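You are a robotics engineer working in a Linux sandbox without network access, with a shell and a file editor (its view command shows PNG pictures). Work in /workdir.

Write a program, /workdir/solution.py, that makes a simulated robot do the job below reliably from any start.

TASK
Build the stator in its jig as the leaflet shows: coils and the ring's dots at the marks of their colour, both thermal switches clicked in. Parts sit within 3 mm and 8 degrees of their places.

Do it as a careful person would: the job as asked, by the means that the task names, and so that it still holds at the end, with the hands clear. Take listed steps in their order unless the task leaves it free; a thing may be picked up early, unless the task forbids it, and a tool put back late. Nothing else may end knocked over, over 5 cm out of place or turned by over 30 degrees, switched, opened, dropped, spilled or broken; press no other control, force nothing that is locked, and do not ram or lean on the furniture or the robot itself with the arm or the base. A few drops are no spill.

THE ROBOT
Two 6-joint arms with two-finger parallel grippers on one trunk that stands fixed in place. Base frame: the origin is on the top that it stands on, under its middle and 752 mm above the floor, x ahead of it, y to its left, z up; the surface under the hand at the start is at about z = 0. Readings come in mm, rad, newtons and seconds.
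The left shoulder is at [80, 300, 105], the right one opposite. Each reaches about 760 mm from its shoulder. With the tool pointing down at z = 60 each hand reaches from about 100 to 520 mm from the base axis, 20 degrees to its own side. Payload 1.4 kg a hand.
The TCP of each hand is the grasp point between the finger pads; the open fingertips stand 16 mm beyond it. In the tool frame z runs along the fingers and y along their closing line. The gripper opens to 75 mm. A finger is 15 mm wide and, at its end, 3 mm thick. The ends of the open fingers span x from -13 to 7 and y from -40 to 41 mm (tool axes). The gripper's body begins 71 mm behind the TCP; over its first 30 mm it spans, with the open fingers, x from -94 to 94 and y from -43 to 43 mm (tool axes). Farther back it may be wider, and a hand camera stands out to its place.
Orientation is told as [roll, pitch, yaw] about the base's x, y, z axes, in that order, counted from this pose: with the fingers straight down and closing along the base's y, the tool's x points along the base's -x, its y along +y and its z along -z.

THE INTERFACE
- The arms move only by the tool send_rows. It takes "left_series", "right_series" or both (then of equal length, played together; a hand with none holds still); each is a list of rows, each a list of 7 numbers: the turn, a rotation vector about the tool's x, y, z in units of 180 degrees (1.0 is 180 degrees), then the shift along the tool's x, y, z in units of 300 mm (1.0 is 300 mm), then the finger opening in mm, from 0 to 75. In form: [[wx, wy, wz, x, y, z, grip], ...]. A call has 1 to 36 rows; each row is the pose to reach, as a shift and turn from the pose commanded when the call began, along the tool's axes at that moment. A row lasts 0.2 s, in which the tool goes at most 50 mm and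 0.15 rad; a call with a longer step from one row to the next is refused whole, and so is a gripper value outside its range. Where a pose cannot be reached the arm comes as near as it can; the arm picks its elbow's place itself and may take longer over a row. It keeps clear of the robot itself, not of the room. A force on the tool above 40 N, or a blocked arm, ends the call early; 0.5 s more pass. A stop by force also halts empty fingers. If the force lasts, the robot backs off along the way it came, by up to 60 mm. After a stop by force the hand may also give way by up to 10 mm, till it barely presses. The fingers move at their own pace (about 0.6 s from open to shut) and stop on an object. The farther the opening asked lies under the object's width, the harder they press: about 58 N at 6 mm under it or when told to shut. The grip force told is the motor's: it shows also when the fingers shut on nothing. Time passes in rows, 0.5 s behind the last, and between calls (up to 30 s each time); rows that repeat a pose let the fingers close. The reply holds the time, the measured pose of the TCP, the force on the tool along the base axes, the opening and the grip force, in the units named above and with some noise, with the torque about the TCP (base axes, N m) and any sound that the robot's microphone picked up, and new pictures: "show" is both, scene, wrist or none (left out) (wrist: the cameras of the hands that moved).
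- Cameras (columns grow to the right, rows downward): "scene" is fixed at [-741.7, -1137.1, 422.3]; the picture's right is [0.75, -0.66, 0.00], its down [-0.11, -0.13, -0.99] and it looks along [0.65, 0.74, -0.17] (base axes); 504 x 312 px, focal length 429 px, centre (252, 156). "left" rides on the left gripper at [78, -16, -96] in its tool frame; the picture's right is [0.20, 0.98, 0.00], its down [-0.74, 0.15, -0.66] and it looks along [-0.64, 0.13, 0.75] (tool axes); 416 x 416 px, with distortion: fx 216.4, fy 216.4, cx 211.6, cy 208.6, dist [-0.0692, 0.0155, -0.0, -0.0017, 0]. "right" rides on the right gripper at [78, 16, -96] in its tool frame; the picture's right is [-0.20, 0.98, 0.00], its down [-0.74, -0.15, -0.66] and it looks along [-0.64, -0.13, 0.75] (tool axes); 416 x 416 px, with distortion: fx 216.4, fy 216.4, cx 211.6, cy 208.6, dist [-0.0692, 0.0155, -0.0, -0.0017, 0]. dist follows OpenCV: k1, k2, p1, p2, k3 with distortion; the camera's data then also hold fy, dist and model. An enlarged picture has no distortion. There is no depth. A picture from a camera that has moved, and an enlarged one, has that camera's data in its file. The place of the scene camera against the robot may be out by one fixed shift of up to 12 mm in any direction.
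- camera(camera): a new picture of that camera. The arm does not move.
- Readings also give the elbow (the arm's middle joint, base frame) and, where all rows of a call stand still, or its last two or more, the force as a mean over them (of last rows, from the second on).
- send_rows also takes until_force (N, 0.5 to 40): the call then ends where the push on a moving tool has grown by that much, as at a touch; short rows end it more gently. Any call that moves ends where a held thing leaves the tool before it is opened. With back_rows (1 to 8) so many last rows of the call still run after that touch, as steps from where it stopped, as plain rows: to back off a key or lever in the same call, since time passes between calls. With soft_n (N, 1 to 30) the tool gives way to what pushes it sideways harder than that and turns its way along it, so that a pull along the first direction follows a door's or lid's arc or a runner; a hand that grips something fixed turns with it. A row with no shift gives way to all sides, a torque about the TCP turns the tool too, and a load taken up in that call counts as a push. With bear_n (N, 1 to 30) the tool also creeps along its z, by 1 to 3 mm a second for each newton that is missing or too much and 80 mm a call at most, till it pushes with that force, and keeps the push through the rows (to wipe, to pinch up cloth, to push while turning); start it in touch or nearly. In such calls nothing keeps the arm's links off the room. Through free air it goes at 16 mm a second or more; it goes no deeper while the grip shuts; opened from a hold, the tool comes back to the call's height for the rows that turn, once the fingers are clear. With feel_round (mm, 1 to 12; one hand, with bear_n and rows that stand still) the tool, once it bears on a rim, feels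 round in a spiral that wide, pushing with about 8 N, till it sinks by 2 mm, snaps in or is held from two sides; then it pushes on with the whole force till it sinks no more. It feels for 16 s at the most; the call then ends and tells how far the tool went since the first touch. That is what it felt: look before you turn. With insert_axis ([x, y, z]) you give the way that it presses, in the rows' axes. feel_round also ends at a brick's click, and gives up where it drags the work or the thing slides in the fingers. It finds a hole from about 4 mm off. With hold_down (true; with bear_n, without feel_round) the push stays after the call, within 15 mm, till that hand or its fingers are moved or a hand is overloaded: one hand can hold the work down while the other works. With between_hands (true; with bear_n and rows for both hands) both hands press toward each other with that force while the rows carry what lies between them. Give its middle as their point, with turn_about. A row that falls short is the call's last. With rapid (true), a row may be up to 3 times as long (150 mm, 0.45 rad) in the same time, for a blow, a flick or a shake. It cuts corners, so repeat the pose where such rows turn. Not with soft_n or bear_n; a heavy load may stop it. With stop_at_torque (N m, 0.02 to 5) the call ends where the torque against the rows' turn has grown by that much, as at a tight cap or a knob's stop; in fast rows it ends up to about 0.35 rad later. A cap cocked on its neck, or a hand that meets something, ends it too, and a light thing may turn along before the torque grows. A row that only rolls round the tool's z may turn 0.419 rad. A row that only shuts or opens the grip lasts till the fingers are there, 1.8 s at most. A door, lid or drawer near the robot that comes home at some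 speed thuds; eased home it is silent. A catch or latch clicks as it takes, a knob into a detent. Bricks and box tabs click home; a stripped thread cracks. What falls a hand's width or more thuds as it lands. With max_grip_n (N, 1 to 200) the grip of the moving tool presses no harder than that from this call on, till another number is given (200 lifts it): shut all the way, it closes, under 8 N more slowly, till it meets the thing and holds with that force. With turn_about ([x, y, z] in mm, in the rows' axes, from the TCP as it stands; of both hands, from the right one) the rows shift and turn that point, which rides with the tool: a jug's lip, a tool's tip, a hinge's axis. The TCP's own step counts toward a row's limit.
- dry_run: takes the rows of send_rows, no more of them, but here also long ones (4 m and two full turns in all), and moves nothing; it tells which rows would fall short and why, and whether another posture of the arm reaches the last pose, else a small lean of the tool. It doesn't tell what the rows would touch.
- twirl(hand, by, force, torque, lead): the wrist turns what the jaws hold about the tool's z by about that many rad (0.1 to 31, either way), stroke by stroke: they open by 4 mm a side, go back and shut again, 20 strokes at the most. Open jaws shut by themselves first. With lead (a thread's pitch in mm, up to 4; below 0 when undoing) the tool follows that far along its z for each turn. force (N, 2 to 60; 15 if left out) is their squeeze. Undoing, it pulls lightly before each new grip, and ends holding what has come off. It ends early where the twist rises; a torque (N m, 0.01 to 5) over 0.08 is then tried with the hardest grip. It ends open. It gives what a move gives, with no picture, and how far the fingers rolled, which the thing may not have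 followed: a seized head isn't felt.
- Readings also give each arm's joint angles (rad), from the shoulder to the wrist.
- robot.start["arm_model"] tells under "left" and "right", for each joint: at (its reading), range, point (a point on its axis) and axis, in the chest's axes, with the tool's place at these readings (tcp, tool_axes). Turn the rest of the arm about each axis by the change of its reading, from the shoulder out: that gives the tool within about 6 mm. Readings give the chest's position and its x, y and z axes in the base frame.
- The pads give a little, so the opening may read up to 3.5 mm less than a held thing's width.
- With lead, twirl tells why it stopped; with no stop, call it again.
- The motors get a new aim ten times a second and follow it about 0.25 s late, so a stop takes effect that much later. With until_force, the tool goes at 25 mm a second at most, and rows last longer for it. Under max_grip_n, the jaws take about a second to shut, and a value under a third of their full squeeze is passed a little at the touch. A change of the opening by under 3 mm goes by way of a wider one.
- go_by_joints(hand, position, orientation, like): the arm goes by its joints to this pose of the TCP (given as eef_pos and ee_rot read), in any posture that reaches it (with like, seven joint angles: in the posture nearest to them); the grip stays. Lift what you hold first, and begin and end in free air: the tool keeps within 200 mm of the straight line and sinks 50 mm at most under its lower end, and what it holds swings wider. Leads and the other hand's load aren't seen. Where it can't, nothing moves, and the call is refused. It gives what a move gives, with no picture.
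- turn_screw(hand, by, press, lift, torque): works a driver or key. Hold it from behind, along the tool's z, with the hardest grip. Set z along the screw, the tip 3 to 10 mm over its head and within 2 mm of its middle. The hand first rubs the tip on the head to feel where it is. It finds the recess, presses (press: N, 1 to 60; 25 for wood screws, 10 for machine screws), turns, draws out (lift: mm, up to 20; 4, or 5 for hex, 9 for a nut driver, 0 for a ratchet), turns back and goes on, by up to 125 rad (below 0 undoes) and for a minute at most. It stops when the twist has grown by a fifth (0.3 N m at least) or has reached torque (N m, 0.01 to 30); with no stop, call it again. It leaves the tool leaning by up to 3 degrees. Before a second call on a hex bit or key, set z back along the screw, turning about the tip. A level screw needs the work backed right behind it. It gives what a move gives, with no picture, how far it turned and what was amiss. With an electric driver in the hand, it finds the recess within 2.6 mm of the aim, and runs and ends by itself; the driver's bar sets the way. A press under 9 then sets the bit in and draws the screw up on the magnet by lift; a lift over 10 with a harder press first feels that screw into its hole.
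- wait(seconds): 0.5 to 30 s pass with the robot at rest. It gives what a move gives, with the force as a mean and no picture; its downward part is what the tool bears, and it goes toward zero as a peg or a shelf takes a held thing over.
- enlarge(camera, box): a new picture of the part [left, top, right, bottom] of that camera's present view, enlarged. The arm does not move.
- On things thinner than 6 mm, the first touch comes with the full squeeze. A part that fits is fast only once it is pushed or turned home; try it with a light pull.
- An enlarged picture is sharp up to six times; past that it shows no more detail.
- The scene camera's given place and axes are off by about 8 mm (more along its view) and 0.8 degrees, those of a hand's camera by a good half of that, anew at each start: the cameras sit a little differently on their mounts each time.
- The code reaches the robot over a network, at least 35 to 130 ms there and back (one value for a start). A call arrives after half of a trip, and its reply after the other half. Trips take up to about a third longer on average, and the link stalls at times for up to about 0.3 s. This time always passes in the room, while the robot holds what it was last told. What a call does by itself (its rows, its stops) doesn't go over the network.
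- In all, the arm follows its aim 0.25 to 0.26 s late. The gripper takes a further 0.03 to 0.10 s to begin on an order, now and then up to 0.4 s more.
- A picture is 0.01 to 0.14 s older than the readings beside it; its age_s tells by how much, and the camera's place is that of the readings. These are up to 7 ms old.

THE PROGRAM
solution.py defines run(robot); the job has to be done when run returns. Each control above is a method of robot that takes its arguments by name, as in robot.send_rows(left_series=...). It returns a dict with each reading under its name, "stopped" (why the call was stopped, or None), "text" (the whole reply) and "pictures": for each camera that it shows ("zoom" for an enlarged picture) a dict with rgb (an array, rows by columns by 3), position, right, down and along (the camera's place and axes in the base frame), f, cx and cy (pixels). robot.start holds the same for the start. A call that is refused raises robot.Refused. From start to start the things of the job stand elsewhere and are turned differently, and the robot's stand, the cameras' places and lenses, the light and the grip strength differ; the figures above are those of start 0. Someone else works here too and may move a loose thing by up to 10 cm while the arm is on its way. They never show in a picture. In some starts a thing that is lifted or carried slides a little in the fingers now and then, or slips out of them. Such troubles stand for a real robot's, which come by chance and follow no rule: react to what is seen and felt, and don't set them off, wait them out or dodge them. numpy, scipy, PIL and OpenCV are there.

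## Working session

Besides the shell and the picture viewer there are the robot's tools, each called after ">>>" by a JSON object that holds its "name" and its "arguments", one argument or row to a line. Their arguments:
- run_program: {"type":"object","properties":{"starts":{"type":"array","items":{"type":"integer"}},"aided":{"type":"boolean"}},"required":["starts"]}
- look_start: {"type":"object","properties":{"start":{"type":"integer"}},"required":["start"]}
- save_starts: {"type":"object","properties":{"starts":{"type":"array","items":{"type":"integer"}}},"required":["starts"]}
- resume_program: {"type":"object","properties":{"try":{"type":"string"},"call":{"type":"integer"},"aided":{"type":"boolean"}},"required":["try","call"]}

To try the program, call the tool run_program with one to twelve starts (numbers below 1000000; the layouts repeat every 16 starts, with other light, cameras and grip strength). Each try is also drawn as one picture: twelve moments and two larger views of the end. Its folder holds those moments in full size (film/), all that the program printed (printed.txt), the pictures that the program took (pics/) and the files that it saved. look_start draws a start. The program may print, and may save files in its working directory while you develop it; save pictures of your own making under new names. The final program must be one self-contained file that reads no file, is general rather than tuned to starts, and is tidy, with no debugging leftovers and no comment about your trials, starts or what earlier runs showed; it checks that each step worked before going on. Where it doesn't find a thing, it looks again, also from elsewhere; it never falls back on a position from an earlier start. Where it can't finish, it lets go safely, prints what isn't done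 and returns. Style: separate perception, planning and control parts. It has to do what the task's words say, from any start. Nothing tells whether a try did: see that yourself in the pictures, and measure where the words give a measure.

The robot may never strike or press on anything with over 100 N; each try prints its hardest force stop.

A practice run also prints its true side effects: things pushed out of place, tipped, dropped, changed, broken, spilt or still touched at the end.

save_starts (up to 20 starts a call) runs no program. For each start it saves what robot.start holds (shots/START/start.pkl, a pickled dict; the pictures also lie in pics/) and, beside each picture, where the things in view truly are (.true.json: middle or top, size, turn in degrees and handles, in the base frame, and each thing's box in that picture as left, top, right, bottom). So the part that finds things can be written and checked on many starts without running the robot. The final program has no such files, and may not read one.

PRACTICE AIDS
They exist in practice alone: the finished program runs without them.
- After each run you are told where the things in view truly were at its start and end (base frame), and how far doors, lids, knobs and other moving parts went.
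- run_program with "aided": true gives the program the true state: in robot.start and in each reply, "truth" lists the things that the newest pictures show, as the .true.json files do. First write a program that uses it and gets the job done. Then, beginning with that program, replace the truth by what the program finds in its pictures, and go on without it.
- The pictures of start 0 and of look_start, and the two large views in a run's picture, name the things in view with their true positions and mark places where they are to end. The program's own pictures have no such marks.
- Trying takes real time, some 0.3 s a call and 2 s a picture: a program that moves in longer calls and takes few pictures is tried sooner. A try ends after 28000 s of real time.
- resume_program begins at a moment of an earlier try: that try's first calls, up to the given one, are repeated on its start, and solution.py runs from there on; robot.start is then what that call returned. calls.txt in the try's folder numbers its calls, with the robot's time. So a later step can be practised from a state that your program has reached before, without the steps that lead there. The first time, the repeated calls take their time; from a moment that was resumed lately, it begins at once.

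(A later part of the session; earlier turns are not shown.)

```bash
cd /workdir && cat src/e_planning.py
```

```text
# ======================================================================================
# Planning
# ======================================================================================

WANTED = {'yoke': 1, 'red': 2, 'yellow': 2, 'blue': 2, 'wedge': 6, 'ring': 1, 'switch': 2}  # in the leaflet's order
JOINT_MARGIN = 0.035
PARKING_RADIUS = 185
WORK_RADIUS = 610  # round the jig; nothing is looked for farther out
REGRIP_COST = 2.0
PAD = np.array([1.0, 0.0, FINGERTIP - 6])  # the point between the pads that a grip is built round


class Grip:
    """A pose of the tool in a part's frame, the part's width there, and how little it is liked."""

    def __init__(self, tool, width, cost, is_sideways):
        self.tool, self.width, self.cost, self.is_sideways = tool, width, cost, is_sideways


def top_grips(point, directions, width, cost=0.0):
    """Grips on a standing part; a direction (degrees) runs across the line along which the fingers close."""
    return [Grip(shift(*point) @ turn(Z, direction * DEG) @ turn(Y, -pitch * DEG) @ frame(DOWN) @ shift(*-PAD), width, cost, False)
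            for direction in directions for pitch in (0, 10, -10, 20, -20, 30, -30, 40, -40, 50, 60)]


def side_grips(point, direction, width, depth, pitches):
    """Grips on a lying part, with the fingertips reaching so deep past its axis; pitches count from that axis."""
    grips = []
    for half, sign, pitch in itertools.product((0, 180), (1, -1), np.array(pitches) * DEG):
        back = 6 * np.sin(pitch) + 5.7 * abs(np.cos(pitch)) - depth
        pose = shift(*point) @ turn(Z, (direction + half) * DEG) @ shift(-sign * back) @ turn(Y, -sign * pitch)
        grips.append(Grip(pose @ frame(DOWN) @ shift(*-PAD), width, 0.5, True))
    return grips


class Sort:
    """How one sort of part is handled.

    symmetry: in how many turns about its axis it looks the same.
    weight, push: in N; push is what seats it.
    rim: how far above its seat it meets the rim of its hole.
    toe, slack, lean: the point that goes in first, how far aside it is set down, and the tilt (degrees) that lowers it.
    rests: for each side that it can rest on, that side's direction and the cost of setting it down so.
    """

    def __init__(self, body, symmetry, weight, push, rim, grips, rests=(((0, 0, -1), 0),), toe=(0, 0, 0), slack=(0, 0), lean=(0, 0)):
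        self.body, self.symmetry, self.weight, self.push, self.rim = body, symmetry, weight, push, rim
        self.toe, self.slack, self.lean = np.array(toe, float), np.array(slack, float), np.array(lean) * DEG
        self.all_grips, self.rests = grips, []
        for down, cost in rests:
            pose = frame(tipped(down, -Z)) @ shift(*-body.centre)
            self.rests.append((shift(z=-lowest([(body, pose)])) @ pose, cost))

    def grips(self):
        return [grip for grip in self.all_grips if gap(hand_bulk(grip.tool, grip.width + 1.5), [(self.body, np.eye(4))], 1) > -1]

    def resting_poses(self, index, step):
        """Poses on the bench at the origin, on one of its sides, in turns that lie a step (degrees) apart."""
        period = 360 if index else 360 / self.symmetry
        return [turn(Z, angle * DEG) @ self.rests[index][0] for angle in np.arange(0, period, step)]

    def entry(self, mirror=(1, 1)):
        """The toe, and the pose from the seat in which the part is set on the rim."""
        toe = self.toe * (*mirror, 1)
        tilt = turn(X, -self.lean[1] * mirror[1], toe) @ turn(Y, self.lean[0] * mirror[0], toe)
        return toe, shift(*self.slack * mirror, self.rim) @ tilt


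RIGHTING, LEVEL = (45, 50, 55, 60, 65, 70), (80, 90, 105, 120)  # pitches that can stand a part up, and others
SORTS = {
    'yoke': Sort(YOKE, 6, weight=6.5, push=4, rim=11,
                 grips=[grip for k in range(6) for side in (1, -1)
                        for grip in top_grips(turned(np.array([45.5, 8 * side, 20]), 60 * k), [60 * k - 90 * side], 11)]),
    'coil': Sort(COILS['red'], 1, weight=1.0, push=5, rim=28, toe=(17.4, 6.2, 9.4), slack=(-1.7, -0.8), lean=(0, 2),
                 grips=top_grips((0, 0, 56), (0, 180), 12) + top_grips((0, 0, 56), (90, 270), 18, 1)
                 + side_grips((0, 0, 55.5), 0, 12, 6, RIGHTING + LEVEL) + side_grips((0, 0, 55.5), 90, 18, 2, RIGHTING + LEVEL)
                 + side_grips((4.2, 0, 25), 90, 26.4, 2, (60, 70) + LEVEL),
                 rests=(((0, 0, -1), 0), ((-1, 0, 0), 0), ((-.48, .877, 0), 0), ((-.48, -.877, 0), 0), ((1, 0, 0), 1))),
    'wedge': Sort(WEDGE, 2, weight=0.1, push=5, rim=58,
                  grips=[grip for x in (-8.5, 8.5) for grip in top_grips((x, 0, 55.5), (0, 180), 4.6)]
                  + side_grips((0, 0, 54), 90, 24.2, 1.7, (58, 62) + RIGHTING + LEVEL) + side_grips((0, 0, 29), 90, 24.2, 1.7, (70, 90, 110))
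                  + side_grips((0, 0, 52), 0, 4.6, 0, RIGHTING + LEVEL),
                  rests=(((0, 0, -1), 8), ((0, 1, 0), 0), ((1, 0, 0), 2))),
    'ring': Sort(ring_body(COLOURS * 2), 2, weight=0.6, push=5, rim=6,
                 grips=[grip for y in (-28, 28) for directions, width in (((0, 180), 14.8), ((90, 270), 22.8))
                        for grip in top_grips((0, y, 23.5), directions, width)]),
    'switch': Sort(SWITCH, 2, weight=0.1, push=20, rim=8, toe=(7.9, 3.95, 0), slack=(-2, -1.8), lean=(5, 7),
                   grips=top_grips((0, 0, 21), (0, 180), 7.9)
                   + [grip for direction, width, depth in ((90, 15.8, 3.2), (0, 7.9, 4))
                      for z, pitches in ((19, RIGHTING + LEVEL), (4.5, (125, 130, 135)))
                      for grip in side_grips((0, 0, z), direction, width, depth, pitches)],
                   rests=(((0, 0, -1), 0), ((0, 1, 0), 0), ((1, 0, 0), 0), ((0, 0, 1), np.inf)))}


def sort_of(kind):
    return SORTS['coil' if kind in COLOURS else kind]


class Part:
    """A loose thing, or one that is seated in the jig."""

    def __init__(self, kind, body, pose):
        self.kind, self.sort, self.body, self.pose = kind, sort_of(kind), body, pose
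        self.seated = self.confirmed = self.clicked = False
        self.tolls = {}  # added costs of the ways of holding it that have failed

    @property
    def centre(self):
        return apply(self.pose, self.body.centre)

    @property
    def twins(self):
        """Its pose, and for a lying wedge also that with the other end as its top."""
        is_reversible = self.kind == 'wedge' and self.pose[2, 2] < 0.7
        return [self.pose] + [self.pose @ turn(Y, np.pi, self.body.centre)] * int(is_reversible)


class Load:
    """A part in the fingers; slip is how it has moved from the planned grip, as a twist about the pads."""

    def __init__(self, part, grip, slip):
        self.part, self.grip, self.slip = part, grip, slip

    @property
    def pose(self):
        return shift(*PAD) @ from_twist(self.slip) @ shift(*-PAD) @ inverse(self.grip.tool)


class Bench:
    """What is known to stand on the bench."""

    def __init__(self):
        self.jig = self.marks = self.rack = self.leaflet = None
        self.parts = []
        self.losses = []  # (kind, point) of the parts that have gone astray
        self.clutter = []  # (body, pose) of things that are no parts

    def fixed(self):
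        jig = None if self.jig is None else (jig_body(self.marks), self.jig)
        return [entry for entry in (jig, self.rack) if entry] + self.clutter

    def low_things(self, *without):
        return self.fixed() + [(part.body, part.pose) for part in self.parts if part not in without]

    def parking(self, side):
        """The bearing at which an idle arm waits: ahead, and turned away from the jig."""
        toward = -90 * DEG if self.jig is None else SIDES[side] * bearing_to(side, self.jig[:3, 3])
        return SIDES[side] * np.clip(toward + 65 * DEG, 12 * DEG, 45 * DEG)

    def tall_things(self, side):
        """What an arm has to pass round: the mast, the other arm and the leaflet."""
        other = 'left' if side == 'right' else 'right'
        parked = shift(*shoulder(other)[:2]) @ turn(Z, self.parking(other))
        return [(MAST, np.eye(4)), (PARKED_ARM, parked)] + [self.leaflet] * bool(self.leaflet)

    def ceiling(self, *without):
        """The height above which hand and load pass over all but the tall things."""
        return max([66.0] + [highest([entry]) for entry in self.low_things(*without)]) + 12

    def is_over_jig(self, point):
        return apart(point, self.jig[:3, 3]) < 110

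    def is_in_bounds(self, hand):
        """Whether a hand stays over the work area, and high up at its border, where other things stand."""
        if self.jig is None:
            return True
        out = np.hypot(*apply(inverse(self.jig), np.vstack([apply(pose, body.corners) for body, pose in hand]))[:, :2].T).max()
        return out < WORK_RADIUS + (40 if lowest(hand) > 112 else -120)

    def strike_off(self, part):
        """Forgets a part that is no longer where it was believed to be."""
        self.parts.remove(part)
        self.losses.append((part.kind, part.centre))

    def missing(self):
        return {kind for kind, count in WANTED.items() if sum(part.kind == kind for part in self.parts) < count}

    def loose(self, kind):
        return [part for part in self.parts if part.kind == kind and not part.seated]

    def seated(self, kind):
        return [part for part in self.parts if part.kind == kind and part.seated]

    def guide(self, kind):
        """The seated part that gives a kind of part its place."""
        return None if kind == 'yoke' else next(iter(self.seated('ring' if kind == 'switch' else 'yoke')), None)

    def seats(self, kind):
        """The free places of a kind of part, with the turns in which it fits."""
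        if kind == 'yoke':
            return [self.jig @ shift(z=9) @ turn(Z, 60 * k * DEG) for k in range(6)]
        if self.guide(kind) is None:
            return []
        guide, halves = self.guide(kind).pose, (np.eye(4), turn(Z, np.pi))
        foot = guide @ shift(z=-9) @ turn(Z, -round(heading(inverse(self.jig) @ guide) / (60 * DEG)) * 60 * DEG)
        slots = [foot @ turn(Z, 60 * k * DEG) for k in range(6)]
        if kind in COLOURS:
            seats = [slot @ shift(28) for slot, colour in zip(slots, self.marks) if colour == kind]
        elif kind == 'wedge':
            seats = [slot @ turn(Z, 30 * DEG) @ shift(31.5) @ half for slot in slots for half in halves]
        elif kind == 'ring':
            seats = [foot @ shift(z=52) @ half for half in halves]
        else:
            seats = [guide @ end @ shift(0, 28, 16) @ half for end in halves for half in halves]
        return [seat for seat in seats if all(apart(seat[:3, 3], part.pose[:3, 3]) > 10 for part in self.seated(kind))]


# ---- Postures and routes ----

def reach(model, tool, lean=0.0, about=np.zeros(3), margin=JOINT_MARGIN):
    """Joints for a tool pose, leaning outward about a point of the tool if need be; None if there are none."""
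    across = np.cross(unit((tool[:3, 3] - shoulder(model.side)) * (1, 1, 0)), Z)
    for angle in np.arange(0, lean + 1e-6, 2 * DEG):
        joints = model.joints(turn(across, angle, apply(tool, about)) @ tool)
        if room(joints) > margin:
            return joints
    return None


def drawn_back(tool, distance):
    """The tool moved as nearly upward as it can go with a part between its open fingers."""
    return shift(*distance * unit(Z - tool[2, 1] * tool[:3, 1])) @ tool


def bearing_to(side, point):
    return np.arctan2(*(point - shoulder(side))[1::-1])


def looking_at(model, point, distance, bearing, slope, roll=0.0, rise=0.36):
    """The tool pose whose camera sees a point in the clear upper part of its picture."""
    rotation = spin(Z, bearing) @ spin(Y, -slope) @ spin(Z, roll) @ DOWN
    camera = frame(rotation) @ model.mount
    return frame(rotation, point - apply(camera, distance * unit(np.array([0, -rise, 1]))))


def is_roomy(model, bench, joints, margin=8.0):
    """Whether the open hand stands above the low things and clear of the tall ones and of the robot."""
    if room(joints) < JOINT_MARGIN or self_gap(joints, 75) < 12:
        return False
    hand = hand_bulk(model.tool(joints), 75)
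    return (lowest(hand) > bench.ceiling() + margin - 12 and bench.is_in_bounds(hand)
            and gap(hand, bench.tall_things(model.side), margin + 10) >= margin + 10)


def overlook(model, bearing, radius, roll=0.0):
    """Joints from which the camera looks over the bench."""
    position = shoulder(model.side) * (1, 1, 0) + spin(Z, bearing) @ (radius, 0, 150)
    return reach(model, frame(spin(Z, bearing + roll) @ DOWN, position), 30 * DEG)


def viewpoints(model, bench, point, distance, offsets=(0, 0.8, -0.8, 1.6, -1.6)):
    """Joints from which the camera sees a point from above, each from another side."""
    for offset in offsets:
        for rise, slope, share in itertools.product((0.36, 0.7, 0.1), (0, 0.2, 0.4, 0.6, 0.8), (1, 0.8, 1.25)):
            tool = looking_at(model, point, share * distance, bearing_to(model.side, point) + offset, slope, rise=rise)
            joints = model.joints(tool)
            if is_roomy(model, bench, joints):
                yield joints
                break


def calibration_poses(model, bench, count):
    """Joints with the jig in view that tell the most about the arm's errors, in a short round."""
    random, centre, options = np.random.default_rng(0), bench.jig[:3, 3], []
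    for _ in range(1500):
        tool = looking_at(model, centre, random.uniform(200, 380), bearing_to(model.side, centre) + random.uniform(-1.5, 1.5),
                          random.uniform(-0.2, 0.6), random.uniform(-1.6, 1.6))
        joints = model.joints(shift(*random.uniform(-20, 20, 2)) @ tool)
        if len(options) < 120 and room(joints) > 0.08 and is_roomy(model, bench, joints, 35):
            eye = unit(model.camera(joints)[:3, 3] - centre)
            if eye[2] > 0.6:
                slope = model.sensitivity(joints, 0.0, centre) * model.SPREAD
                options.append((joints, slope / np.array([.3, .3, .3, .0015, .0015, .0015])[:, None]))
    information, chosen = np.eye(len(model.SPREAD)), []
    while options and len(chosen) < count:
        gains = [np.linalg.slogdet(information + slope.T @ slope)[1] for _, slope in options]
        joints, slope = options.pop(int(np.argmax(gains)))
        information += slope.T @ slope
        chosen.append(joints)
    return chosen[:1] + sorted(chosen[1:], key=lambda joints: joints[5])


def route(model, bench, start, goal, opening, load=None):
    """Joint waypoints from start to goal that pass over the low things and round the tall ones, or None."""
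    def bulk(joints):
        tool = model.tool(joints)
        return hand_bulk(tool, opening) + ([(load.part.body, tool @ load.pose)] if load else [])

    def raised(joints, extra=0.0):
        steps = [joints]
        for _ in range(12):
            missing = ceiling + extra - lowest(bulk(steps[-1]))
            if missing < 1:
                break
            tool = shift(z=min(missing + 1, 25)) @ model.tool(steps[-1])
            inward = unit((shoulder(model.side) - tool[:3, 3]) * (1, 1, 0))
            pivot, least = load.pose[:3, 3] if load else PAD, min(8, self_gap(steps[-1], opening))
            options = (reach(model, shift(*pull * inward) @ tool, 20 * DEG, pivot) for pull in (0, 4, -4, 10, -10, 20, -20))
            steps.append(next((joints for joints in options if joints is not None and self_gap(joints, opening) >= least), steps[-1]))
        return steps

    @functools.cache
    def is_free(first, second):
        a, b = nodes[first], nodes[second]
        for joints in np.linspace(a, b, int(abs(b - a).max() / 0.06) + 3)[1:-1]:
            scene = bulk(joints)
            spare = 12 * min(1, abs(joints - a).max() / 0.3, abs(joints - b).max() / 0.3)  # the ends may lie nearer
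            if lowest(scene) < floor or self_gap(joints, opening) < spare + nearest or gap(scene, tall, 13) < spare:
                return False
        return True

    ceiling, tall = bench.ceiling(load and load.part), bench.tall_things(model.side)
    up, down = raised(start), raised(goal)[::-1]
    nodes = [up[-1], down[0]]
    floor = min(ceiling - 6, *(lowest(bulk(joints)) - 3 for joints in nodes))
    nearest = min(0, *(self_gap(joints, opening) - 2 for joints in nodes))
    if is_free(0, 1):
        return up[1:] + down
    bearings = -SIDES[model.side] * np.linspace(start[0], goal[0], 3)
    bearings = [*bearings, bearings.min() - 0.4, bearings.max() + 0.4]
    rolls = {round(SIDES[model.side] * joints[5], 2) for joints in (start, goal, 0 * goal)}
    detours = [overlook(model, *station) for station in itertools.product(bearings, (150, 200, 290, 380), rolls)]
    detours = [joints for joints in detours if joints is not None and bench.is_in_bounds(hand_bulk(model.tool(joints), opening))]
    nodes += [raised(joints, 25)[-1] for joints in nodes + detours if self_gap(joints, opening) > nearest]
    lengths = np.array([[0.3 + np.linalg.norm(a - b) for a in nodes] for b in nodes])
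    while True:
        distances, previous = dijkstra(lengths, indices=1, return_predecessors=True)
        if np.isinf(distances[0]):
            return None
        path = [0]
        while path[-1] != 1:
            path.append(previous[path[-1]])
        blocked = next((edge for edge in itertools.pairwise(path) if not is_free(*sorted(edge))), None)
        if blocked is None:
            return up[1:] + [nodes[index] for index in path[1:-1]] + down
        lengths[blocked] = lengths[blocked[::-1]] = np.inf


# ---- Choosing grips and carries ----

def posture_cost(model, tool, opening):
    """Cost of bringing the tool to a pose, by its tilt, its view, and how near the arm comes to its limits."""
    tilt = np.arccos(np.clip(-tool[2, 2], -1, 1)) / DEG
    if tilt > 72 or apart(tool[:3, 3], shoulder(model.side)) > 760 or lowest(hand_bulk(tool, opening)) < 0:
        return np.inf
    cost = tilt / 40 + (tilt / 42) ** 2 + 2 * max(0, (tool @ model.mount)[2, 2] + 0.45)
    for pose in (tool, drawn_back(tool, 30)):
        joints = model.joints(pose)
        if room(joints) < JOINT_MARGIN or (spare := self_gap(joints, opening)) < 2:
            return np.inf
        cost += 0.05 / room(joints) + (7 / spare) ** 2
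    return cost


def clearance_cost(bench, side, others, tool, opening):
    """Cost of the open hand's nearness to other things; only the fingertips may come right down to the bench."""
    hand = hand_bulk(tool, opening)
    least = min(gap(hand, others, 6), gap(hand, bench.tall_things(side), 12) - 6, lowest(hand[2:]) - 1)
    if abs(tool[2, 1]) > 0.15:
        least = gap(hand_bulk(drawn_back(tool, 25), opening), others, least)
    return np.inf if least < 0.5 else 3 / least - 0.5


def widest_opening(bench, part, tool, width):
    """How far the fingers can open round a part without coming near another thing."""
    others = bench.low_things(part)
    hands = ((spare, hand_scene(tool, width + spare)) for spare in (20, 16, 12, 9, 7))
    return width + next((spare for spare, hand in hands if gap(hand, others, 2) >= 2 and lowest(hand) > -1), 5)


class Stand:
    """A pose that a part is taken from or brought to, with the cost of each way (arm and grip) of holding it there."""

    def __init__(self, models, bench, part, pose, others, toll=0.0, is_seat=False):
        self.bench, self.part, self.pose, self.others, self.is_seat = bench, part, pose, others, is_seat
        self.spare = 4 if is_seat else 10
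        self.ways = list(itertools.product(models, part.sort.grips))
        self.costs = np.array([posture_cost(models[side], pose @ grip.tool, grip.width + self.spare) + (grip.cost + toll) / 2
                               + 5 * (is_seat and grip.is_sideways) for side, grip in self.ways])
        self.lifts = {}  # for the ways whose clearance has been reckoned: how far above this pose the part is let go

    def reckon_clearance(self, way):
        side, grip = self.ways[way]
        lifts = [lift for lift in (0, 10, 20, 30) if lift == 0 or self.is_seat and grip.is_sideways and lift < self.part.sort.rim - 15]
        cost, self.lifts[way] = min((lift / 10 + clearance_cost(self.bench, side, self.others, shift(z=lift) @ self.pose @ grip.tool,
                                                                grip.width + self.spare), lift) for lift in lifts)
        self.costs[way] += cost


class Move:
    """One carry, to a seat or to a place on the bench; its cost covers all carries up to the seat."""

    def __init__(self, cost, start, way, goal):
        self.cost, self.part, self.start, self.goal = cost, start.part, start.pose, goal.pose
        self.way, (self.side, self.grip) = way, start.ways[way]
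        self.is_final, self.lift = goal.is_seat, goal.lifts[way]


def cheapest_move(starts, seats, stops=()):
    """The first carry of the cheapest chain from one of some starts, by way of stops on the bench, to a seat; or None."""
    goals = [*seats, *stops]
    while True:
        table = np.array([goal.costs for goal in goals])
        onward = np.r_[np.zeros(len(seats)), np.full(len(stops), np.inf)]
        for _ in range(3 if stops else 0):
            onward[len(seats):] = (table + (table + onward[:, None]).min(0)).min(1)[len(seats):] + REGRIP_COST
        by_way = (table + onward[:, None]).min(0)
        stand = min(starts, key=lambda start: (start.costs + by_way).min())
        cost, carries = (stand.costs + by_way).min(), []
        if np.isinf(cost):
            return None
        while not stand.is_seat:
            way = (stand.costs + by_way).argmin()
            carries.append((stand, way, goals[(table[:, way] + onward).argmin()]))
            stand = carries[-1][2]
        unsure = [(stand, way) for start, way, goal in carries for stand in (start, goal) if way not in stand.lifts]
        if not unsure:
            return Move(cost, *carries[0])
        unsure[0][0].reckon_clearance(unsure[0][1])


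def free_places(bench, part):
    """Places on the bench where a part can be set down, well apart, those near the jig first."""
    clearing = Body([(prism(circle(part.body.radius + 22, 12), 0, 60), 'bench', 0)])
    others = bench.low_things() + bench.tall_things('left') + bench.tall_things('right')
    grid = itertools.product(np.arange(140, 560, 20), np.arange(-440, 441, 20))
    chosen = []
    for place in sorted(grid, key=lambda place: apart(place, bench.jig[:3, 3])):
        if all(apart(place, other) > 90 for other in chosen) and gap([(clearing, shift(*place))], others, 1) >= 1:
            chosen.append(place)
            yield shift(*place)


def next_move(models, bench, kind):
    """The next carry for a kind of part: into a seat if that can be done well, else by way of the bench."""
    parts = [part for part in bench.loose(kind) if bench.is_over_jig(part.centre)] or bench.loose(kind)
    starts = [Stand(models, bench, part, pose, bench.low_things(part)) for part in parts for pose in part.twins]
    for start in starts:
        for way, toll in start.part.tolls.items():
            start.costs[way] += toll
    seats = [Stand(models, bench, parts[0], pose, bench.low_things(*parts), is_seat=True) for pose in bench.seats(kind)]
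    if len(starts) == len(seats) == 2:  # the first of a pair should leave the second a seat that it can take
        plans = [[cheapest_move([start], [seat]) for start, seat in zip(starts, order)] for order in (seats, seats[::-1])]
        moves = min(plans, key=lambda plan: sum(move.cost if move else 20 for move in plan))
        move = min(filter(None, moves), key=lambda move: move.cost, default=None)
    else:
        move = cheapest_move(starts, seats)
    if move and move.cost < 7:
        return move
    sort, stops, places = parts[0].sort, [], list(itertools.islice(free_places(bench, parts[0]), 10))
    rounds = [(place, [0]) for place in places] + [(place, range(1, len(sort.rests))) for place in places]
    for count, (place, sides) in enumerate(rounds):
        stops += [Stand(models, bench, parts[0], place @ pose, bench.low_things(), sort.rests[index][1])
                  for index in sides if sort.rests[index][1] < np.inf for pose in sort.resting_poses(index, 45)]
        move = cheapest_move(starts, seats, stops)
        if move and move.cost < 7 + count:
            break
    return move


def parking_pose(model, bench, load):
    """Where and how a part in the fingers can be set on the bench, or None."""
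    sort, opening = load.part.sort, load.grip.width + 10
    for place in itertools.islice(free_places(bench, load.part), 20):
        options = []
        for index, (_, toll) in enumerate(sort.rests):
            for angle in np.arange(0, 360, 30) * DEG:
                goal = place @ turn(Z, angle) @ sort.rests[index][0]
                options.append((toll + 3 * bool(index) + posture_cost(model, goal @ inverse(load.pose), opening), goal))
        for cost, goal in sorted(options, key=lambda option: option[0]):
            if cost < np.inf and clearance_cost(bench, model.side, bench.low_things(load.part), goal @ inverse(load.pose), opening) < 2:
                return goal
    return None


def eased(goal, load):
    """A pose on the bench, tipped a little if the hand would else meet the bench before the part does."""
    hinge, options = (goal @ inverse(load.pose))[:3, 1], []
    for angle in np.array([0, 3, -3, 6, -6, 9, -9, 12, -12]) * DEG:
        pose = turn(hinge, angle, apply(goal, load.part.body.centre)) @ goal
        pose = shift(z=-lowest([(load.part.body, pose)])) @ pose
        options.append((min(4, lowest(hand_bulk(pose @ inverse(load.pose), load.grip.width + 10)[2:])), pose))
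    return max(options, key=lambda option: option[0])[1]


def pressing_way(models, bench, part):
    """The arm and the grip in whose pose a seated part is best pressed down."""
    stand = Stand(models, bench, part, part.pose, bench.low_things(part), is_seat=True)
    while (way := stand.costs.argmin()) not in stand.lifts:
        stand.reckon_clearance(way)
    return stand.ways[way]
```

```bash
cd /workdir && cat dev/rec.py dev/tail0.py dev/sl.py dev/ed.py dev/do.py | head -220; cat dev/stat.py dev/holds2.py dev/plan.py
```

```text
import pickle,io
def _names():
    d={'YOKE':YOKE,'WEDGE':WEDGE,'SWITCH':SWITCH,'RACK':RACK,'PALM':PALM,'WRIST':WRIST,'MAST':MAST,'PARKED_ARM':PARKED_ARM,'FINGERS[1]':FINGERS[1],'FINGERS[-1]':FINGERS[-1]}
    d.update({'COILS[%r]'%c:COILS[c] for c in COLOURS})
    for p in itertools.permutations(COLOURS): d['jig_body(%r)'%(p*2,)]=jig_body(p*2);d['ring_body(%r)'%(p*2,)]=ring_body(p*2)
    return {id(b):n for n,b in d.items()}
_N={}
class _P(pickle.Pickler):
    def persistent_id(s,o):
        if isinstance(o,Body):
            if not _N: _N.update(_names())
            return ('B',_N.get(id(o)) or 'Body([(np.array(%r),"white",0)])'%o.corners.tolist())
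        if isinstance(o,Picture):
            d=dict(o.__dict__);raw=d['data']['rgb'];d['bal']=d.pop('rgb').mean((0,1))/raw.mean((0,1))
            d['data']=dict(d['data'],rgb=cv2.imencode('.png',raw)[1]);return ('P',d)
        if isinstance(o,Part): return ('T',{k:v for k,v in o.__dict__.items() if k!='sort'})
class _U(pickle.Unpickler):
    def persistent_load(s,p):
        if p[0]=='B': return eval(p[1])
        if p[0]=='T': o=Part.__new__(Part);o.__dict__.update(p[1]);o.sort=sort_of(o.kind);return o
        d=p[1];d['data']['rgb']=cv2.imdecode(d['data']['rgb'],1);o=Picture(d['data'],d['pose'],d['bal']);o.__dict__.update(d);return o
def records(path,name=None):
    f=open(path+'/rec.pkl','rb')
    while True:
        try: h=pickle.load(f)
        except EOFError: return
        if name is None or h[0]==name: yield h[:2]+tuple(_U(io.BytesIO(h[2])).load())
_DEPTH=0
def record(name,counter):
    f=globals()[name]
    def g(*a,**k):
        global _DEPTH
        _DEPTH+=1
        try: r=f(*a,**k)
        finally: _DEPTH-=1
        if _DEPTH: return r
        b=io.BytesIO();_P(b).dump((a,k,r))
        with open('rec.pkl','ab') as o: pickle.dump((name,counter(),b.getvalue()),o)
        return r
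    globals()[name]=g
import pickle, time, os, sys
np.set_printoptions(precision=2,suppress=True,linewidth=200)
class Log:
    def __init__(s,robot): s.r=robot; s.start=robot.start; s.log=[]; s.Refused=robot.Refused; s.n=0
    def __getattr__(s,n):
        def f(**k):
            s.n+=1; r=getattr(s.r,n)(**k); extra=[l for l in r['text'].split('\n') if not l.startswith(('t:','left','right','chest','hardest','stops so')) or 'out of reach' in l] if n in('send_rows','go_by_joints','wait') else []
            if extra: print('TEXT',s.n,extra,[q for q in r if q not in s.start and 'joints allow' not in q])
            return r
        return f
_fit=fit_edges;DBG=[]
def overlay(picture,scene,count,text=''):
    im=np.clip(picture.rgb[...,::-1]*1.2,0,255).astype(np.uint8).copy()
    if count:
        for u in visible_edges(picture,scene,count)[1]: cv2.circle(im,tuple((u*16).round().astype(int).tolist()),11,(0,255,0),-1,cv2.LINE_AA,4)
    cv2.putText(im,text,(3,14),0,0.5,(0,255,255),1)
    return im
def dump(cell,name):
    b=cell.bench
    S=dict(busy=cell.busy,jig=b.jig,marks=b.marks,rack=b.rack and b.rack[1],leaflet=b.leaflet and (b.leaflet[0].corners,b.leaflet[1]),
      parts=[{k:v for k,v in p.__dict__.items() if k not in('body','sort')} for p in b.parts],losses=b.losses,
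      loads={s:a.load and (b.parts.index(a.load.part),a.load.grip.__dict__,a.load.slip) for s,a in cell.arms.items()},
      arms={s:({k:v for k,v in a.__dict__.items() if k not in('robot','model','reply','load')},a.model.__dict__,{k:v for k,v in a.reply.items() if k!='pictures'}) for s,a in cell.arms.items()})
    pickle.dump(S,open(name,'wb'))
def restore(robot,name):
    S=pickle.load(open(name,'rb'));cell=Cell.__new__(Cell);b=cell.bench=Bench();cell.arms={};cell.busy=S.get('busy',set(SIDES))
    b.losses=S.get('losses',[]);b.jig,b.marks=S['jig'],S['marks'];b.rack=None if S['rack'] is None else (RACK,S['rack'])
    b.leaflet=S['leaflet'] and (Body([(S['leaflet'][0],'white',0)]),S['leaflet'][1])
    for d in S['parts']:
        p=Part(d['kind'],cell.body_of(d['kind']),d['pose']);p.__dict__.update(d);b.parts.append(p)
    for s,(d,m,r) in S['arms'].items():
        a=cell.arms[s]=Arm.__new__(Arm);a.snaps=0;a.trim,a.arrivals=np.array([-.1,0,-.27,-.1,0,-.1])*DEG*(1 if s=='left' else np.array([0,0,1,0,0,0])),5;a.__dict__.update(d);a.robot=robot;a.reply=r;a.model=ArmModel.__new__(ArmModel);a.model.__dict__.update(m)
        l=S.get('loads',{}).get(s);a.load=l and Load(b.parts[l[0]],Grip(**dict({'is_sideways':False},**l[1])),l[2])
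    return cell
_print=print
def print(*a):
    with open('out.txt','a') as f: _print(*[round(float(x),2) if isinstance(x,(float,np.floating)) else x for x in a],file=f)
def tw(p): return to_twist(p)*(1,1,1,57.3,57.3,57.3)
ARRIVALS=[]

def CHECKPOINT(cell,tag):
    n=cell.arms['left'].robot.n;dump(cell,'state%d.pkl'%n);print('#',n,tag,round(time.process_time()),round(time.time()-T0));pickle.dump(ARRIVALS,open('arrivals.pkl','wb'))
T0=time.time()

def MISHAP(cell,kind,f):
    n=cell.arms['left'].robot.n;dump(cell,'state%d.pkl'%n);_print(n,kind,str(f)[:90],[(s[0],a.tool[:3,3].round()) for s,a in cell.arms.items() if s in cell.busy])
    global _BAD;_BAD=_BAD+1 if 'nowhere' in str(f) or 'no way' in str(f) else _BAD
    if _BAD>2: raise SystemError('dev abort')
_BAD=0
import glob,pickle,sys,time,json,os
for _f in sorted(glob.glob('/workdir/src/[a-h]_*.py')): exec(compile(open(_f).read(),_f,'exec'))
sys.path.insert(0,'/workdir/dev')
from mont import mont
np.set_printoptions(precision=2,suppress=True,linewidth=200)
def overlay(picture,scene,count,scale=1,text='',gain=1.2):
    im=cv2.resize(np.clip(picture.rgb[...,::-1]*gain,0,255).astype(np.uint8),None,fx=scale,fy=scale,interpolation=cv2.INTER_CUBIC)
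    if count:
        for u in visible_edges(picture,scene,count)[1]: cv2.circle(im,tuple((((u+0.5)*scale-0.5)*16).round().astype(int).tolist()),11,(0,255,0),-1,cv2.LINE_AA,4)
    cv2.putText(im,text,(3,14),0,0.5,(0,255,255),1)
    return im
def reading(r,s): return frame(Rotation.from_euler('xyz',r[s+'_ee_rot']).as_matrix()@DOWN,r[s+'_eef_pos'])
exec(open('/workdir/dev/rec.py').read())
def ov(picture,scene,count,text,crop=1):
    im=np.clip(picture.rgb[...,::-1]*1.25,0,255).astype(np.uint8).copy()
    P,u,n,s,f=visible_edges(picture,scene,count);sc=picture.scale(P.mean(0));off,g=seek_edges(picture,u,n,s,f,max(1.5,0.6*sc));ok=(g>2.5)&(abs(off)<3*np.hypot(.3,.07*sc))
    c=u.mean(0);h=max(60,int(abs(u-c).max()*1.15));k=400/(2*h)
    im=cv2.warpAffine(im,np.array([[k,0,200-k*c[0]],[0,k,200-k*c[1]]]),(400,400),flags=cv2.INTER_CUBIC)
    for p,o in zip((u-c)*k+200,ok): cv2.circle(im,tuple((p*16).round().astype(int).tolist()),14,(0,255,0) if o else (255,0,255),-1,cv2.LINE_AA,4)
    cv2.putText(im,text,(3,14),0,0.5,(0,255,255),1);return im
exec(open('/workdir/dev/tail0.py').read().replace('def overlay','def overlay_').replace('_print=print\ndef print','def _unused'))
import re
def sub(f,a,b):
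    f='/workdir/src/'+f;s=open(f).read();assert s.count(a)==1,(f,s.count(a),a);open(f,'w').write(s.replace(a,b))
def redef(f,name,text,indent=''):
    """replace a def/class (at that indent) by text"""
    f='/workdir/src/'+f;s=open(f).read()
    m=re.search(r'^%s(def|class) %s\b.*\n(?:(?:%s[ ].*)?\n)*'%(indent,name,indent),s,re.M);assert m,name
    old=m.group(0);tail='\n'*(len(old)-len(old.rstrip('\n')))
    open(f,'w').write(s[:m.start()]+(text.strip('\n')+tail if text else '')+s[m.end():])
def add(f,text):
    f='/workdir/src/'+f;s=open(f).read();open(f,'w').write(s.rstrip('\n')+'\n\n'+('' if text.lstrip('\n').startswith(' ') else '\n')+text.strip('\n')+'\n\n\n')
exec(open('/workdir/dev/ed.py').read())
sub('a_geometry.py',"import contextlib\n","import contextlib\nimport copy\n")
sub('b_shapes.py',"""        self.points, self.tangents, self.faces = samples[:, 0], samples[:, 1], samples[:, 2:]
""","""        self.points, self.tangents, self.faces = samples[:, 0], samples[:, 1], samples[:, 2:]
        self.shown_at = self.points  # where the samples show in pictures
""")
sub('d_perception.py',"""    points, tangents = [], []
    for body, pose in scene[:count]:
        facing = np.einsum('nij,nj->ni', body.faces, body.points - apply(inverse(pose), picture.eye)).min(1) < 0
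        points.append(apply(pose, body.points[facing]))
        tangents.append(body.tangents[facing] @ pose[:3, :3].T)
    points, tangents = np.vstack(points), np.vstack(tangents)
    shown = picture.inside(picture.project(points), 4)
    points, tangents = points[shown], tangents[shown]
""","""    samples = []
    for body, pose in scene[:count]:
        facing = np.einsum('nij,nj->ni', body.faces, body.points - apply(inverse(pose), picture.eye)).min(1) < 0
        samples.append(np.stack([apply(pose, body.points), apply(pose, body.shown_at), body.tangents @ pose[:3, :3].T])[:, facing])
    samples = np.concatenate(samples, axis=1)
    points, shown_at, tangents = samples[:, picture.inside(picture.project(samples[0]), 4)]
""")
sub('d_perception.py',"points, pixels = points[keep], picture.project(points[keep])","points, pixels = shown_at[keep], picture.project(shown_at[keep])")
sub('d_perception.py',"""def twist_grid(""","""def traced(picture, body, pose, others):
    \"\"\"A copy of a body with only those edge samples that a picture shows clearly, each just where it shows.\"\"\"
    points, pixels, *edges = visible_edges(picture, [(body, pose)] + others, 1)
    if len(points) < 8:
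        return body
    offsets, strengths = seek_edges(picture, pixels, *edges, 0.8 * picture.scale(points.mean(0)))
    shown_at = picture.eye + picture.rays(pixels + offsets[:, None] * edges[0]) * np.linalg.norm(points - picture.eye, axis=1)[:, None]
    chosen = np.linalg.norm(apply(pose, body.points) - points[strengths > 6, None], axis=2).argmin(1)
    trace = copy.copy(body)
    trace.points, trace.tangents, trace.faces = body.points[chosen], body.tangents[chosen], body.faces[chosen]
    trace.shown_at = apply(inverse(pose), shown_at[strengths > 6])
    return trace


def twist_grid(""")
import sys,glob,re,collections
S=collections.defaultdict(list)
for run in sorted(sum([glob.glob('/workdir/runs/'+a+'*') for a in sys.argv[1:]],[])):
    try: txt=open(run+'/out.txt').read()
    except OSError: continue
    for blk in txt.split('\n== ')[1:]:
        h=blk.split('\n')[0].split();kind='coil' if h[0] in('red','yellow','blue') else h[0]
        if h[3]!='True' or '  offset' not in blk: continue
        att=blk.count('\n hold')-1;off=blk.count('  offset');t=blk.count('\n seated')
        S[kind].append('%d%s%s'%(off,'*'*(att-1),'t'*(t-1)))
for k,v in S.items(): print(k,' '.join(v))
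exec(open('/workdir/dev/holds.py').read().replace("__name__=='__main__'","False"))
ims=[]
for run in sys.argv[1:]:
    for last,H in hold_groups('/workdir/runs/'+run):
        n0,a0,r0=H[0];p0,o0,m0,ot0=a0[0];body=m0[0][0];local=r0[0]@m0[0][1]
        tb=traced(p0,body,o0@local,ot0)
        for n,a,r in H[1:2]:
            p,o,m,ot=a[0];view=p,o,[(tb,local)],ot
            m1,_,s1=fit_edges([view],certainty(.05,.15,.05,.003,.001,.003),(0.8,0.6))
            m2,s2=search_edges(view,SLIPS,certainty(1.5,.4,1,.008,.03,.008))
            if s1<0.85: print(run[4:],kind_of(body),n,len(tb.points),'still %.2f'%s1,'free %.2f'%s2,tw(m2)[[0,2,4]].round(1),'old %.2f'%r[1],tw(r[0])[[0,2,4]].round(1))
            else: print('.',end='')
            if s1<0.7: ims+=[ov(p0,[(tb,o0@local)]+ot0,1,run[4:]+' %d'%n0),ov(p,[(tb,o@local)]+ot,1,'%d %.2f'%(n,s1))]
mont(ims[:16],'/workdir/pics/m.png',4,0.9)
exec(open('/workdir/dev/sl.py').read())
def truth(n):
    T={}
    for f in glob.glob(f'/workdir/shots/{n}/pics/*.true.json'):
        for t in json.load(open(f))['things']: T[(t['name'],tuple(t['centre']))]=t['yaw']
    return T
def nominal():
    st=pickle.load(open('/workdir/shots/0/start.pkl','rb'));M={}
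    for s in SIDES:
        M[s]=ArmModel(s,inverse(reading(st,s))@camera_reading(st['pictures'][s]))
    return M
def bench_of(n):
    b=Bench();T=truth(n);W=sorted([(p,y) for (k,p),y in T.items() if 'wedge' in k]);mid=np.mean([W[0][0],W[-1][0]],0);a=W[0][1]*DEG
    R=shift(*mid[:2])@turn(Z,a);b.rack=RACK,R;b.marks=COLOURS*2
    b.jig=R@shift(-73,258,8)@turn(Z,np.pi/2)
    b.parts=[Part('wedge',WEDGE,R@s) for s in RACK_SLOTS]
    for (k,p),y in T.items():
        kind=k.split()[0] if 'coil' in k else k.split()[-1]
        if kind in WANTED and kind!='wedge':
            body={'yoke':YOKE,'switch':SWITCH,'ring':ring_body(b.marks),**COILS}[kind]
            b.parts.append(Part(kind,body,shift(*p[:2])@turn(Z,y*DEG)@shift(*-body.centre[:2])))
    return b
def play(M,b,kinds=WANTED,say=print):
    for kind in kinds:
        out=[]
        while b.loose(kind) and b.seats(kind):
            t=time.time();m=next_move(M,b,kind)
            if not m: out.append('NONE%s'%b.loose(kind)[0].centre[:2].round());b.parts.remove(b.loose(kind)[0]);continue
            tl=lambda p:round(np.arccos(-(p@m.grip.tool)[2,2])/DEG)
            out.append('%s%s%.1f[%d,%d%s]%s'%(m.side[0],'' if m.is_final else '>',m.cost,tl(m.start),tl(m.goal),' L%d'%m.lift if m.lift else '','(%ds)'%(time.time()-t) if time.time()-t>4 else ''))
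            m.part.pose,m.part.seated=m.goal,m.is_final
        if out: say(' ',kind,' '.join(out))
if __name__=='__main__' and len(sys.argv)>1:
    M=nominal()
    for n in eval(sys.argv[1]):
        L=[];play(M,bench_of(n),say=lambda *a:L.append(' '.join(a[1:])));print(n,' | '.join(L),flush=True)
```

```bash
cd /workdir && python3 dev/stat.py 037 039; sed -n '/^== yoke/,/done yoke/p' runs/039_start4/out.txt | grep -v 'world\|guide' | cut -c1-150 | head -70
```

```text
yoke 6 8 11 9 10 16 100***
coil 11 10 6 9 11 6 7 10 9 14 11 6 11 6 6 64*** 11 6 10 6 6 7 11 8 10 12 6 9 6 9 6 13 7 10 8 10 11 9 7 12 6
wedge 9 8 8 8 10 7 8 8 8 8 8 12 9 8 9 8 48** 9 8 8 8 9 19 8 13 8 8 10 8 9 9 11 8 23* 21*
ring 7 5 10 5
switch 5 12tt 12tt 12tt 12tt 6 5 11
== yoke left 0.45 True 0 [170.24 114.27  13.61] [ 0.  0. -1.] 11 114
 inspect 0.81 [ 0.21 -1.23  0.08 -0.1   0.03 -0.1 ]
 inspect 0.82 [ 0.38  0.37  0.21 -0.01  0.02  0.17]
 inspect 0.8 [-0.85 -0.45  0.03  0.04 -0.07 -0.25]
 at grip [-0.5   0.24 -0.5   0.07 -0.09  0.09]
 hold 0.98 [-0.69  0.15 -0.39 -0.01 -0.08  0.08] width 10.9
  offset True [ 1.56  0.58 56.41] [ 0.4   0.15 -0.1 ] [0.1, -0.4, -5.5]
 hold 0.92 [-0.65  0.12 -0.39  0.02 -0.06  0.09] width 10.9
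  offset True [-0.11  1.38 16.91] [ 0.7   0.25 -0.02] [0.6, 0.1, -6.3]
  offset False [-1.34 -2.79  9.4 ] [-0.27 -0.04  0.12] [0.7, -0.9, -3.4]
  offset True [-0.82 -2.7   9.52] [-0.31  0.16  0.03] [0.7, -0.9, -3.4]
  offset False [-1.1  -3.06  9.65] [-0.25 -0.02  0.04] [-1.2, -0.8, -2.4]
  offset False [-0.97 -3.    9.65] [-0.25 -0.02  0.03] [-1.6, 3.5, -5.2]
  offset False [-0.77  0.45  9.63] [-0.   -0.64  0.35] [-0.7, 1.1, -3.8]
  offset False [ 0.38 -0.51  9.57] [ 0.05 -0.53  0.08] [0.9, -0.1, -0.7]
  offset False [-0.01  0.23  9.74] [ 0.14 -0.6   0.22] [-0.3, -0.5, -2.7]
  offset False [1.37 0.57 9.75] [ 0.22 -0.85  0.28] [-2.8, 5.2, -4.3]
  offset False [ 8.38  6.9  10.71] [ 1.79 -2.03  0.21] [-1.1, 1.1, -5.9]
  offset False [ 8.38  6.9  10.71] [ 1.79 -2.03  0.21] [-1.1, 1.1, -5.9]
  offset False [3.98 5.02 7.77] [ 2.06 -1.04 -0.  ] [-0.3, 0.9, -0.8]
  offset True [4.3  5.74 7.96] [ 2.04 -0.91  0.17] [-0.3, 0.9, -0.8]
  offset False [3.05 5.82 8.51] [ 2.18 -1.11  0.26] [0.8, -0.5, -1.8]
  offset False [3.   4.56 8.24] [ 1.98 -0.98  0.38] [0.6, 0.3, -2.3]
  offset False [2.66 4.44 8.31] [ 1.93 -0.95  0.37] [0.4, -0.6, -1.7]
  offset False [2.51 4.05 8.39] [ 1.78 -0.87  0.37] [0.5, -0.7, -1.6]
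  offset False [0.76 4.43 8.36] [ 1.58 -0.75  0.63] [1.3, -1.0, -0.9]
  offset False [2.22 2.95 8.3 ] [ 1.64 -0.65  0.34] [1.0, -1.4, -0.8]
  offset False [0.7  2.86 8.52] [ 1.42 -0.78  0.7 ] [1.9, -1.5, -1.0]
  offset False [-1.78  1.12  8.6 ] [ 1.12 -0.28  0.68] [0.1, -1.2, -0.1]
  offset False [-1.98  0.81  8.19] [ 1.19 -0.38  0.78] [0.1, -1.6, -0.3]
  offset False [-1.44 -0.19  8.31] [ 1.09 -0.32  0.61] [0.5, -0.4, -0.8]
  offset False [-1.44 -0.19  8.31] [ 1.09 -0.32  0.61] [0.5, -0.4, -0.8]
  offset False [3.27 5.63 7.96] [ 2.06 -1.12  0.15] [-1.0, 2.2, -0.3]
  offset False [3.27 5.63 7.96] [ 2.06 -1.12  0.15] [-1.0, 2.2, -0.3]
  offset True [ 1.04 -1.17 52.4 ] [ 0.25  0.43 -0.1 ] [0.2, 1.2, -6.7]
 hold 0.89 [-0.71  0.11 -0.39 -0.   -0.2   0.12] width 10.9
  offset True [-0.88  1.55 15.6 ] [0.75 0.31 0.13] [-0.5, 0.3, -6.0]
  offset False [-3.2  -1.8   9.98] [-0.25 -0.14  0.33] [-0.4, -0.7, -2.7]
  offset True [-1.42 -2.97  9.73] [-0.33  0.12  0.11] [-0.4, -0.7, -2.7]
  offset False [-1.59 -2.95  9.76] [-0.17 -0.07  0.08] [-1.3, 0.6, -1.1]
  offset False [-1.69 -2.44  9.86] [-0.16 -0.07  0.1 ] [-0.6, 0.6, -1.2]
  offset False [ 0.1  -0.    9.64] [-0.02 -0.76  0.07] [-1.0, 2.1, -3.6]
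  offset False [0.23 0.01 9.81] [ 0.08 -0.82  0.04] [0.2, 0.3, -2.4]
  offset False [ 1.13 -0.57  9.84] [ 0.13 -0.85 -0.17] [0.2, -0.1, -2.5]
  offset False [ 3.5  -1.01  9.85] [ 0.35 -0.92 -0.59] [-0.2, 0.6, -1.1]
  offset False [2.46 0.29 9.95] [ 0.37 -1.08 -0.13] [-0.8, 2.2, -2.8]
  offset False [ 1.61  1.21 10.01] [ 0.33 -1.12  0.08] [-2.3, 4.2, -3.7]
  offset False [ 1.96  0.9  10.07] [ 0.27 -0.97  0.07] [-2.5, 2.2, -2.2]
  offset False [ 2.32  0.76 10.25] [ 0.34 -1.08 -0.08] [-1.4, 1.6, -0.7]
  offset False [ 2.32  0.76 10.25] [ 0.34 -1.08 -0.08] [-1.4, 1.6, -0.7]
  offset False [1.31 6.06 7.65] [ 1.77 -1.07  0.33] [-1.9, 2.2, -1.4]
  offset True [2.95 5.31 8.15] [ 1.78 -0.82  0.15] [-1.9, 2.2, -1.4]
  offset False [4.15 3.36 8.82] [ 1.93 -1.13  0.09] [0.8, -1.4, 0.0]
  offset False [1.75 4.25 8.54] [ 1.76 -1.22  0.44] [-0.4, 0.6, -2.4]
  offset False [1.87 3.64 8.32] [ 1.71 -1.07  0.26] [0.3, 0.9, -1.7]
  offset False [2.54 2.99 8.09] [ 1.64 -1.09  0.15] [-0.7, 1.4, -2.9]
  offset False [2.15 2.74 8.06] [ 1.52 -0.95  0.17] [0.6, 1.2, -1.6]
  offset False [1.89 2.66 8.03] [ 1.47 -0.93  0.09] [0.4, -1.6, -1.3]
  offset False [1.19 2.18 8.18] [ 1.34 -0.92  0.25] [0.5, -0.5, -1.6]
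  offset False [1.89 1.09 8.23] [ 1.29 -0.89  0.11] [0.9, -2.0, 0.0]
  offset False [0.68 0.54 7.99] [ 1.09 -0.77  0.25] [1.6, -2.1, -1.0]
  offset False [ 0.75 -0.07  8.13] [ 0.97 -0.76  0.2 ] [1.5, -1.3, -1.3]
  offset False [ 0.75 -0.07  8.13] [ 0.97 -0.76  0.2 ] [1.5, -1.3, -1.3]
  offset False [3.17 5.18 8.52] [ 1.86 -1.17  0.21] [-0.6, 1.0, 0.7]
  offset False [3.17 5.18 8.52] [ 1.86 -1.17  0.21] [-0.6, 1.0, 0.7]
  offset True [-1.47  1.52 51.85] [0.23 0.3  0.4 ] [-0.6, 0.9, -6.7]
 hold 0.88 [-0.82  0.12 -0.17 -0.04 -0.24  0.1 ] width 10.9
  offset True [-0.6   0.67 13.64] [0.55 0.15 0.08] [-0.4, 0.2, -5.9]
  offset False [-1.01 -2.53  9.73] [-0.3  -0.08  0.13] [1.5, -0.2, -2.6]
  offset True [-0.57 -2.58  9.47] [-0.36  0.08  0.09] [1.5, -0.2, -2.6]
```

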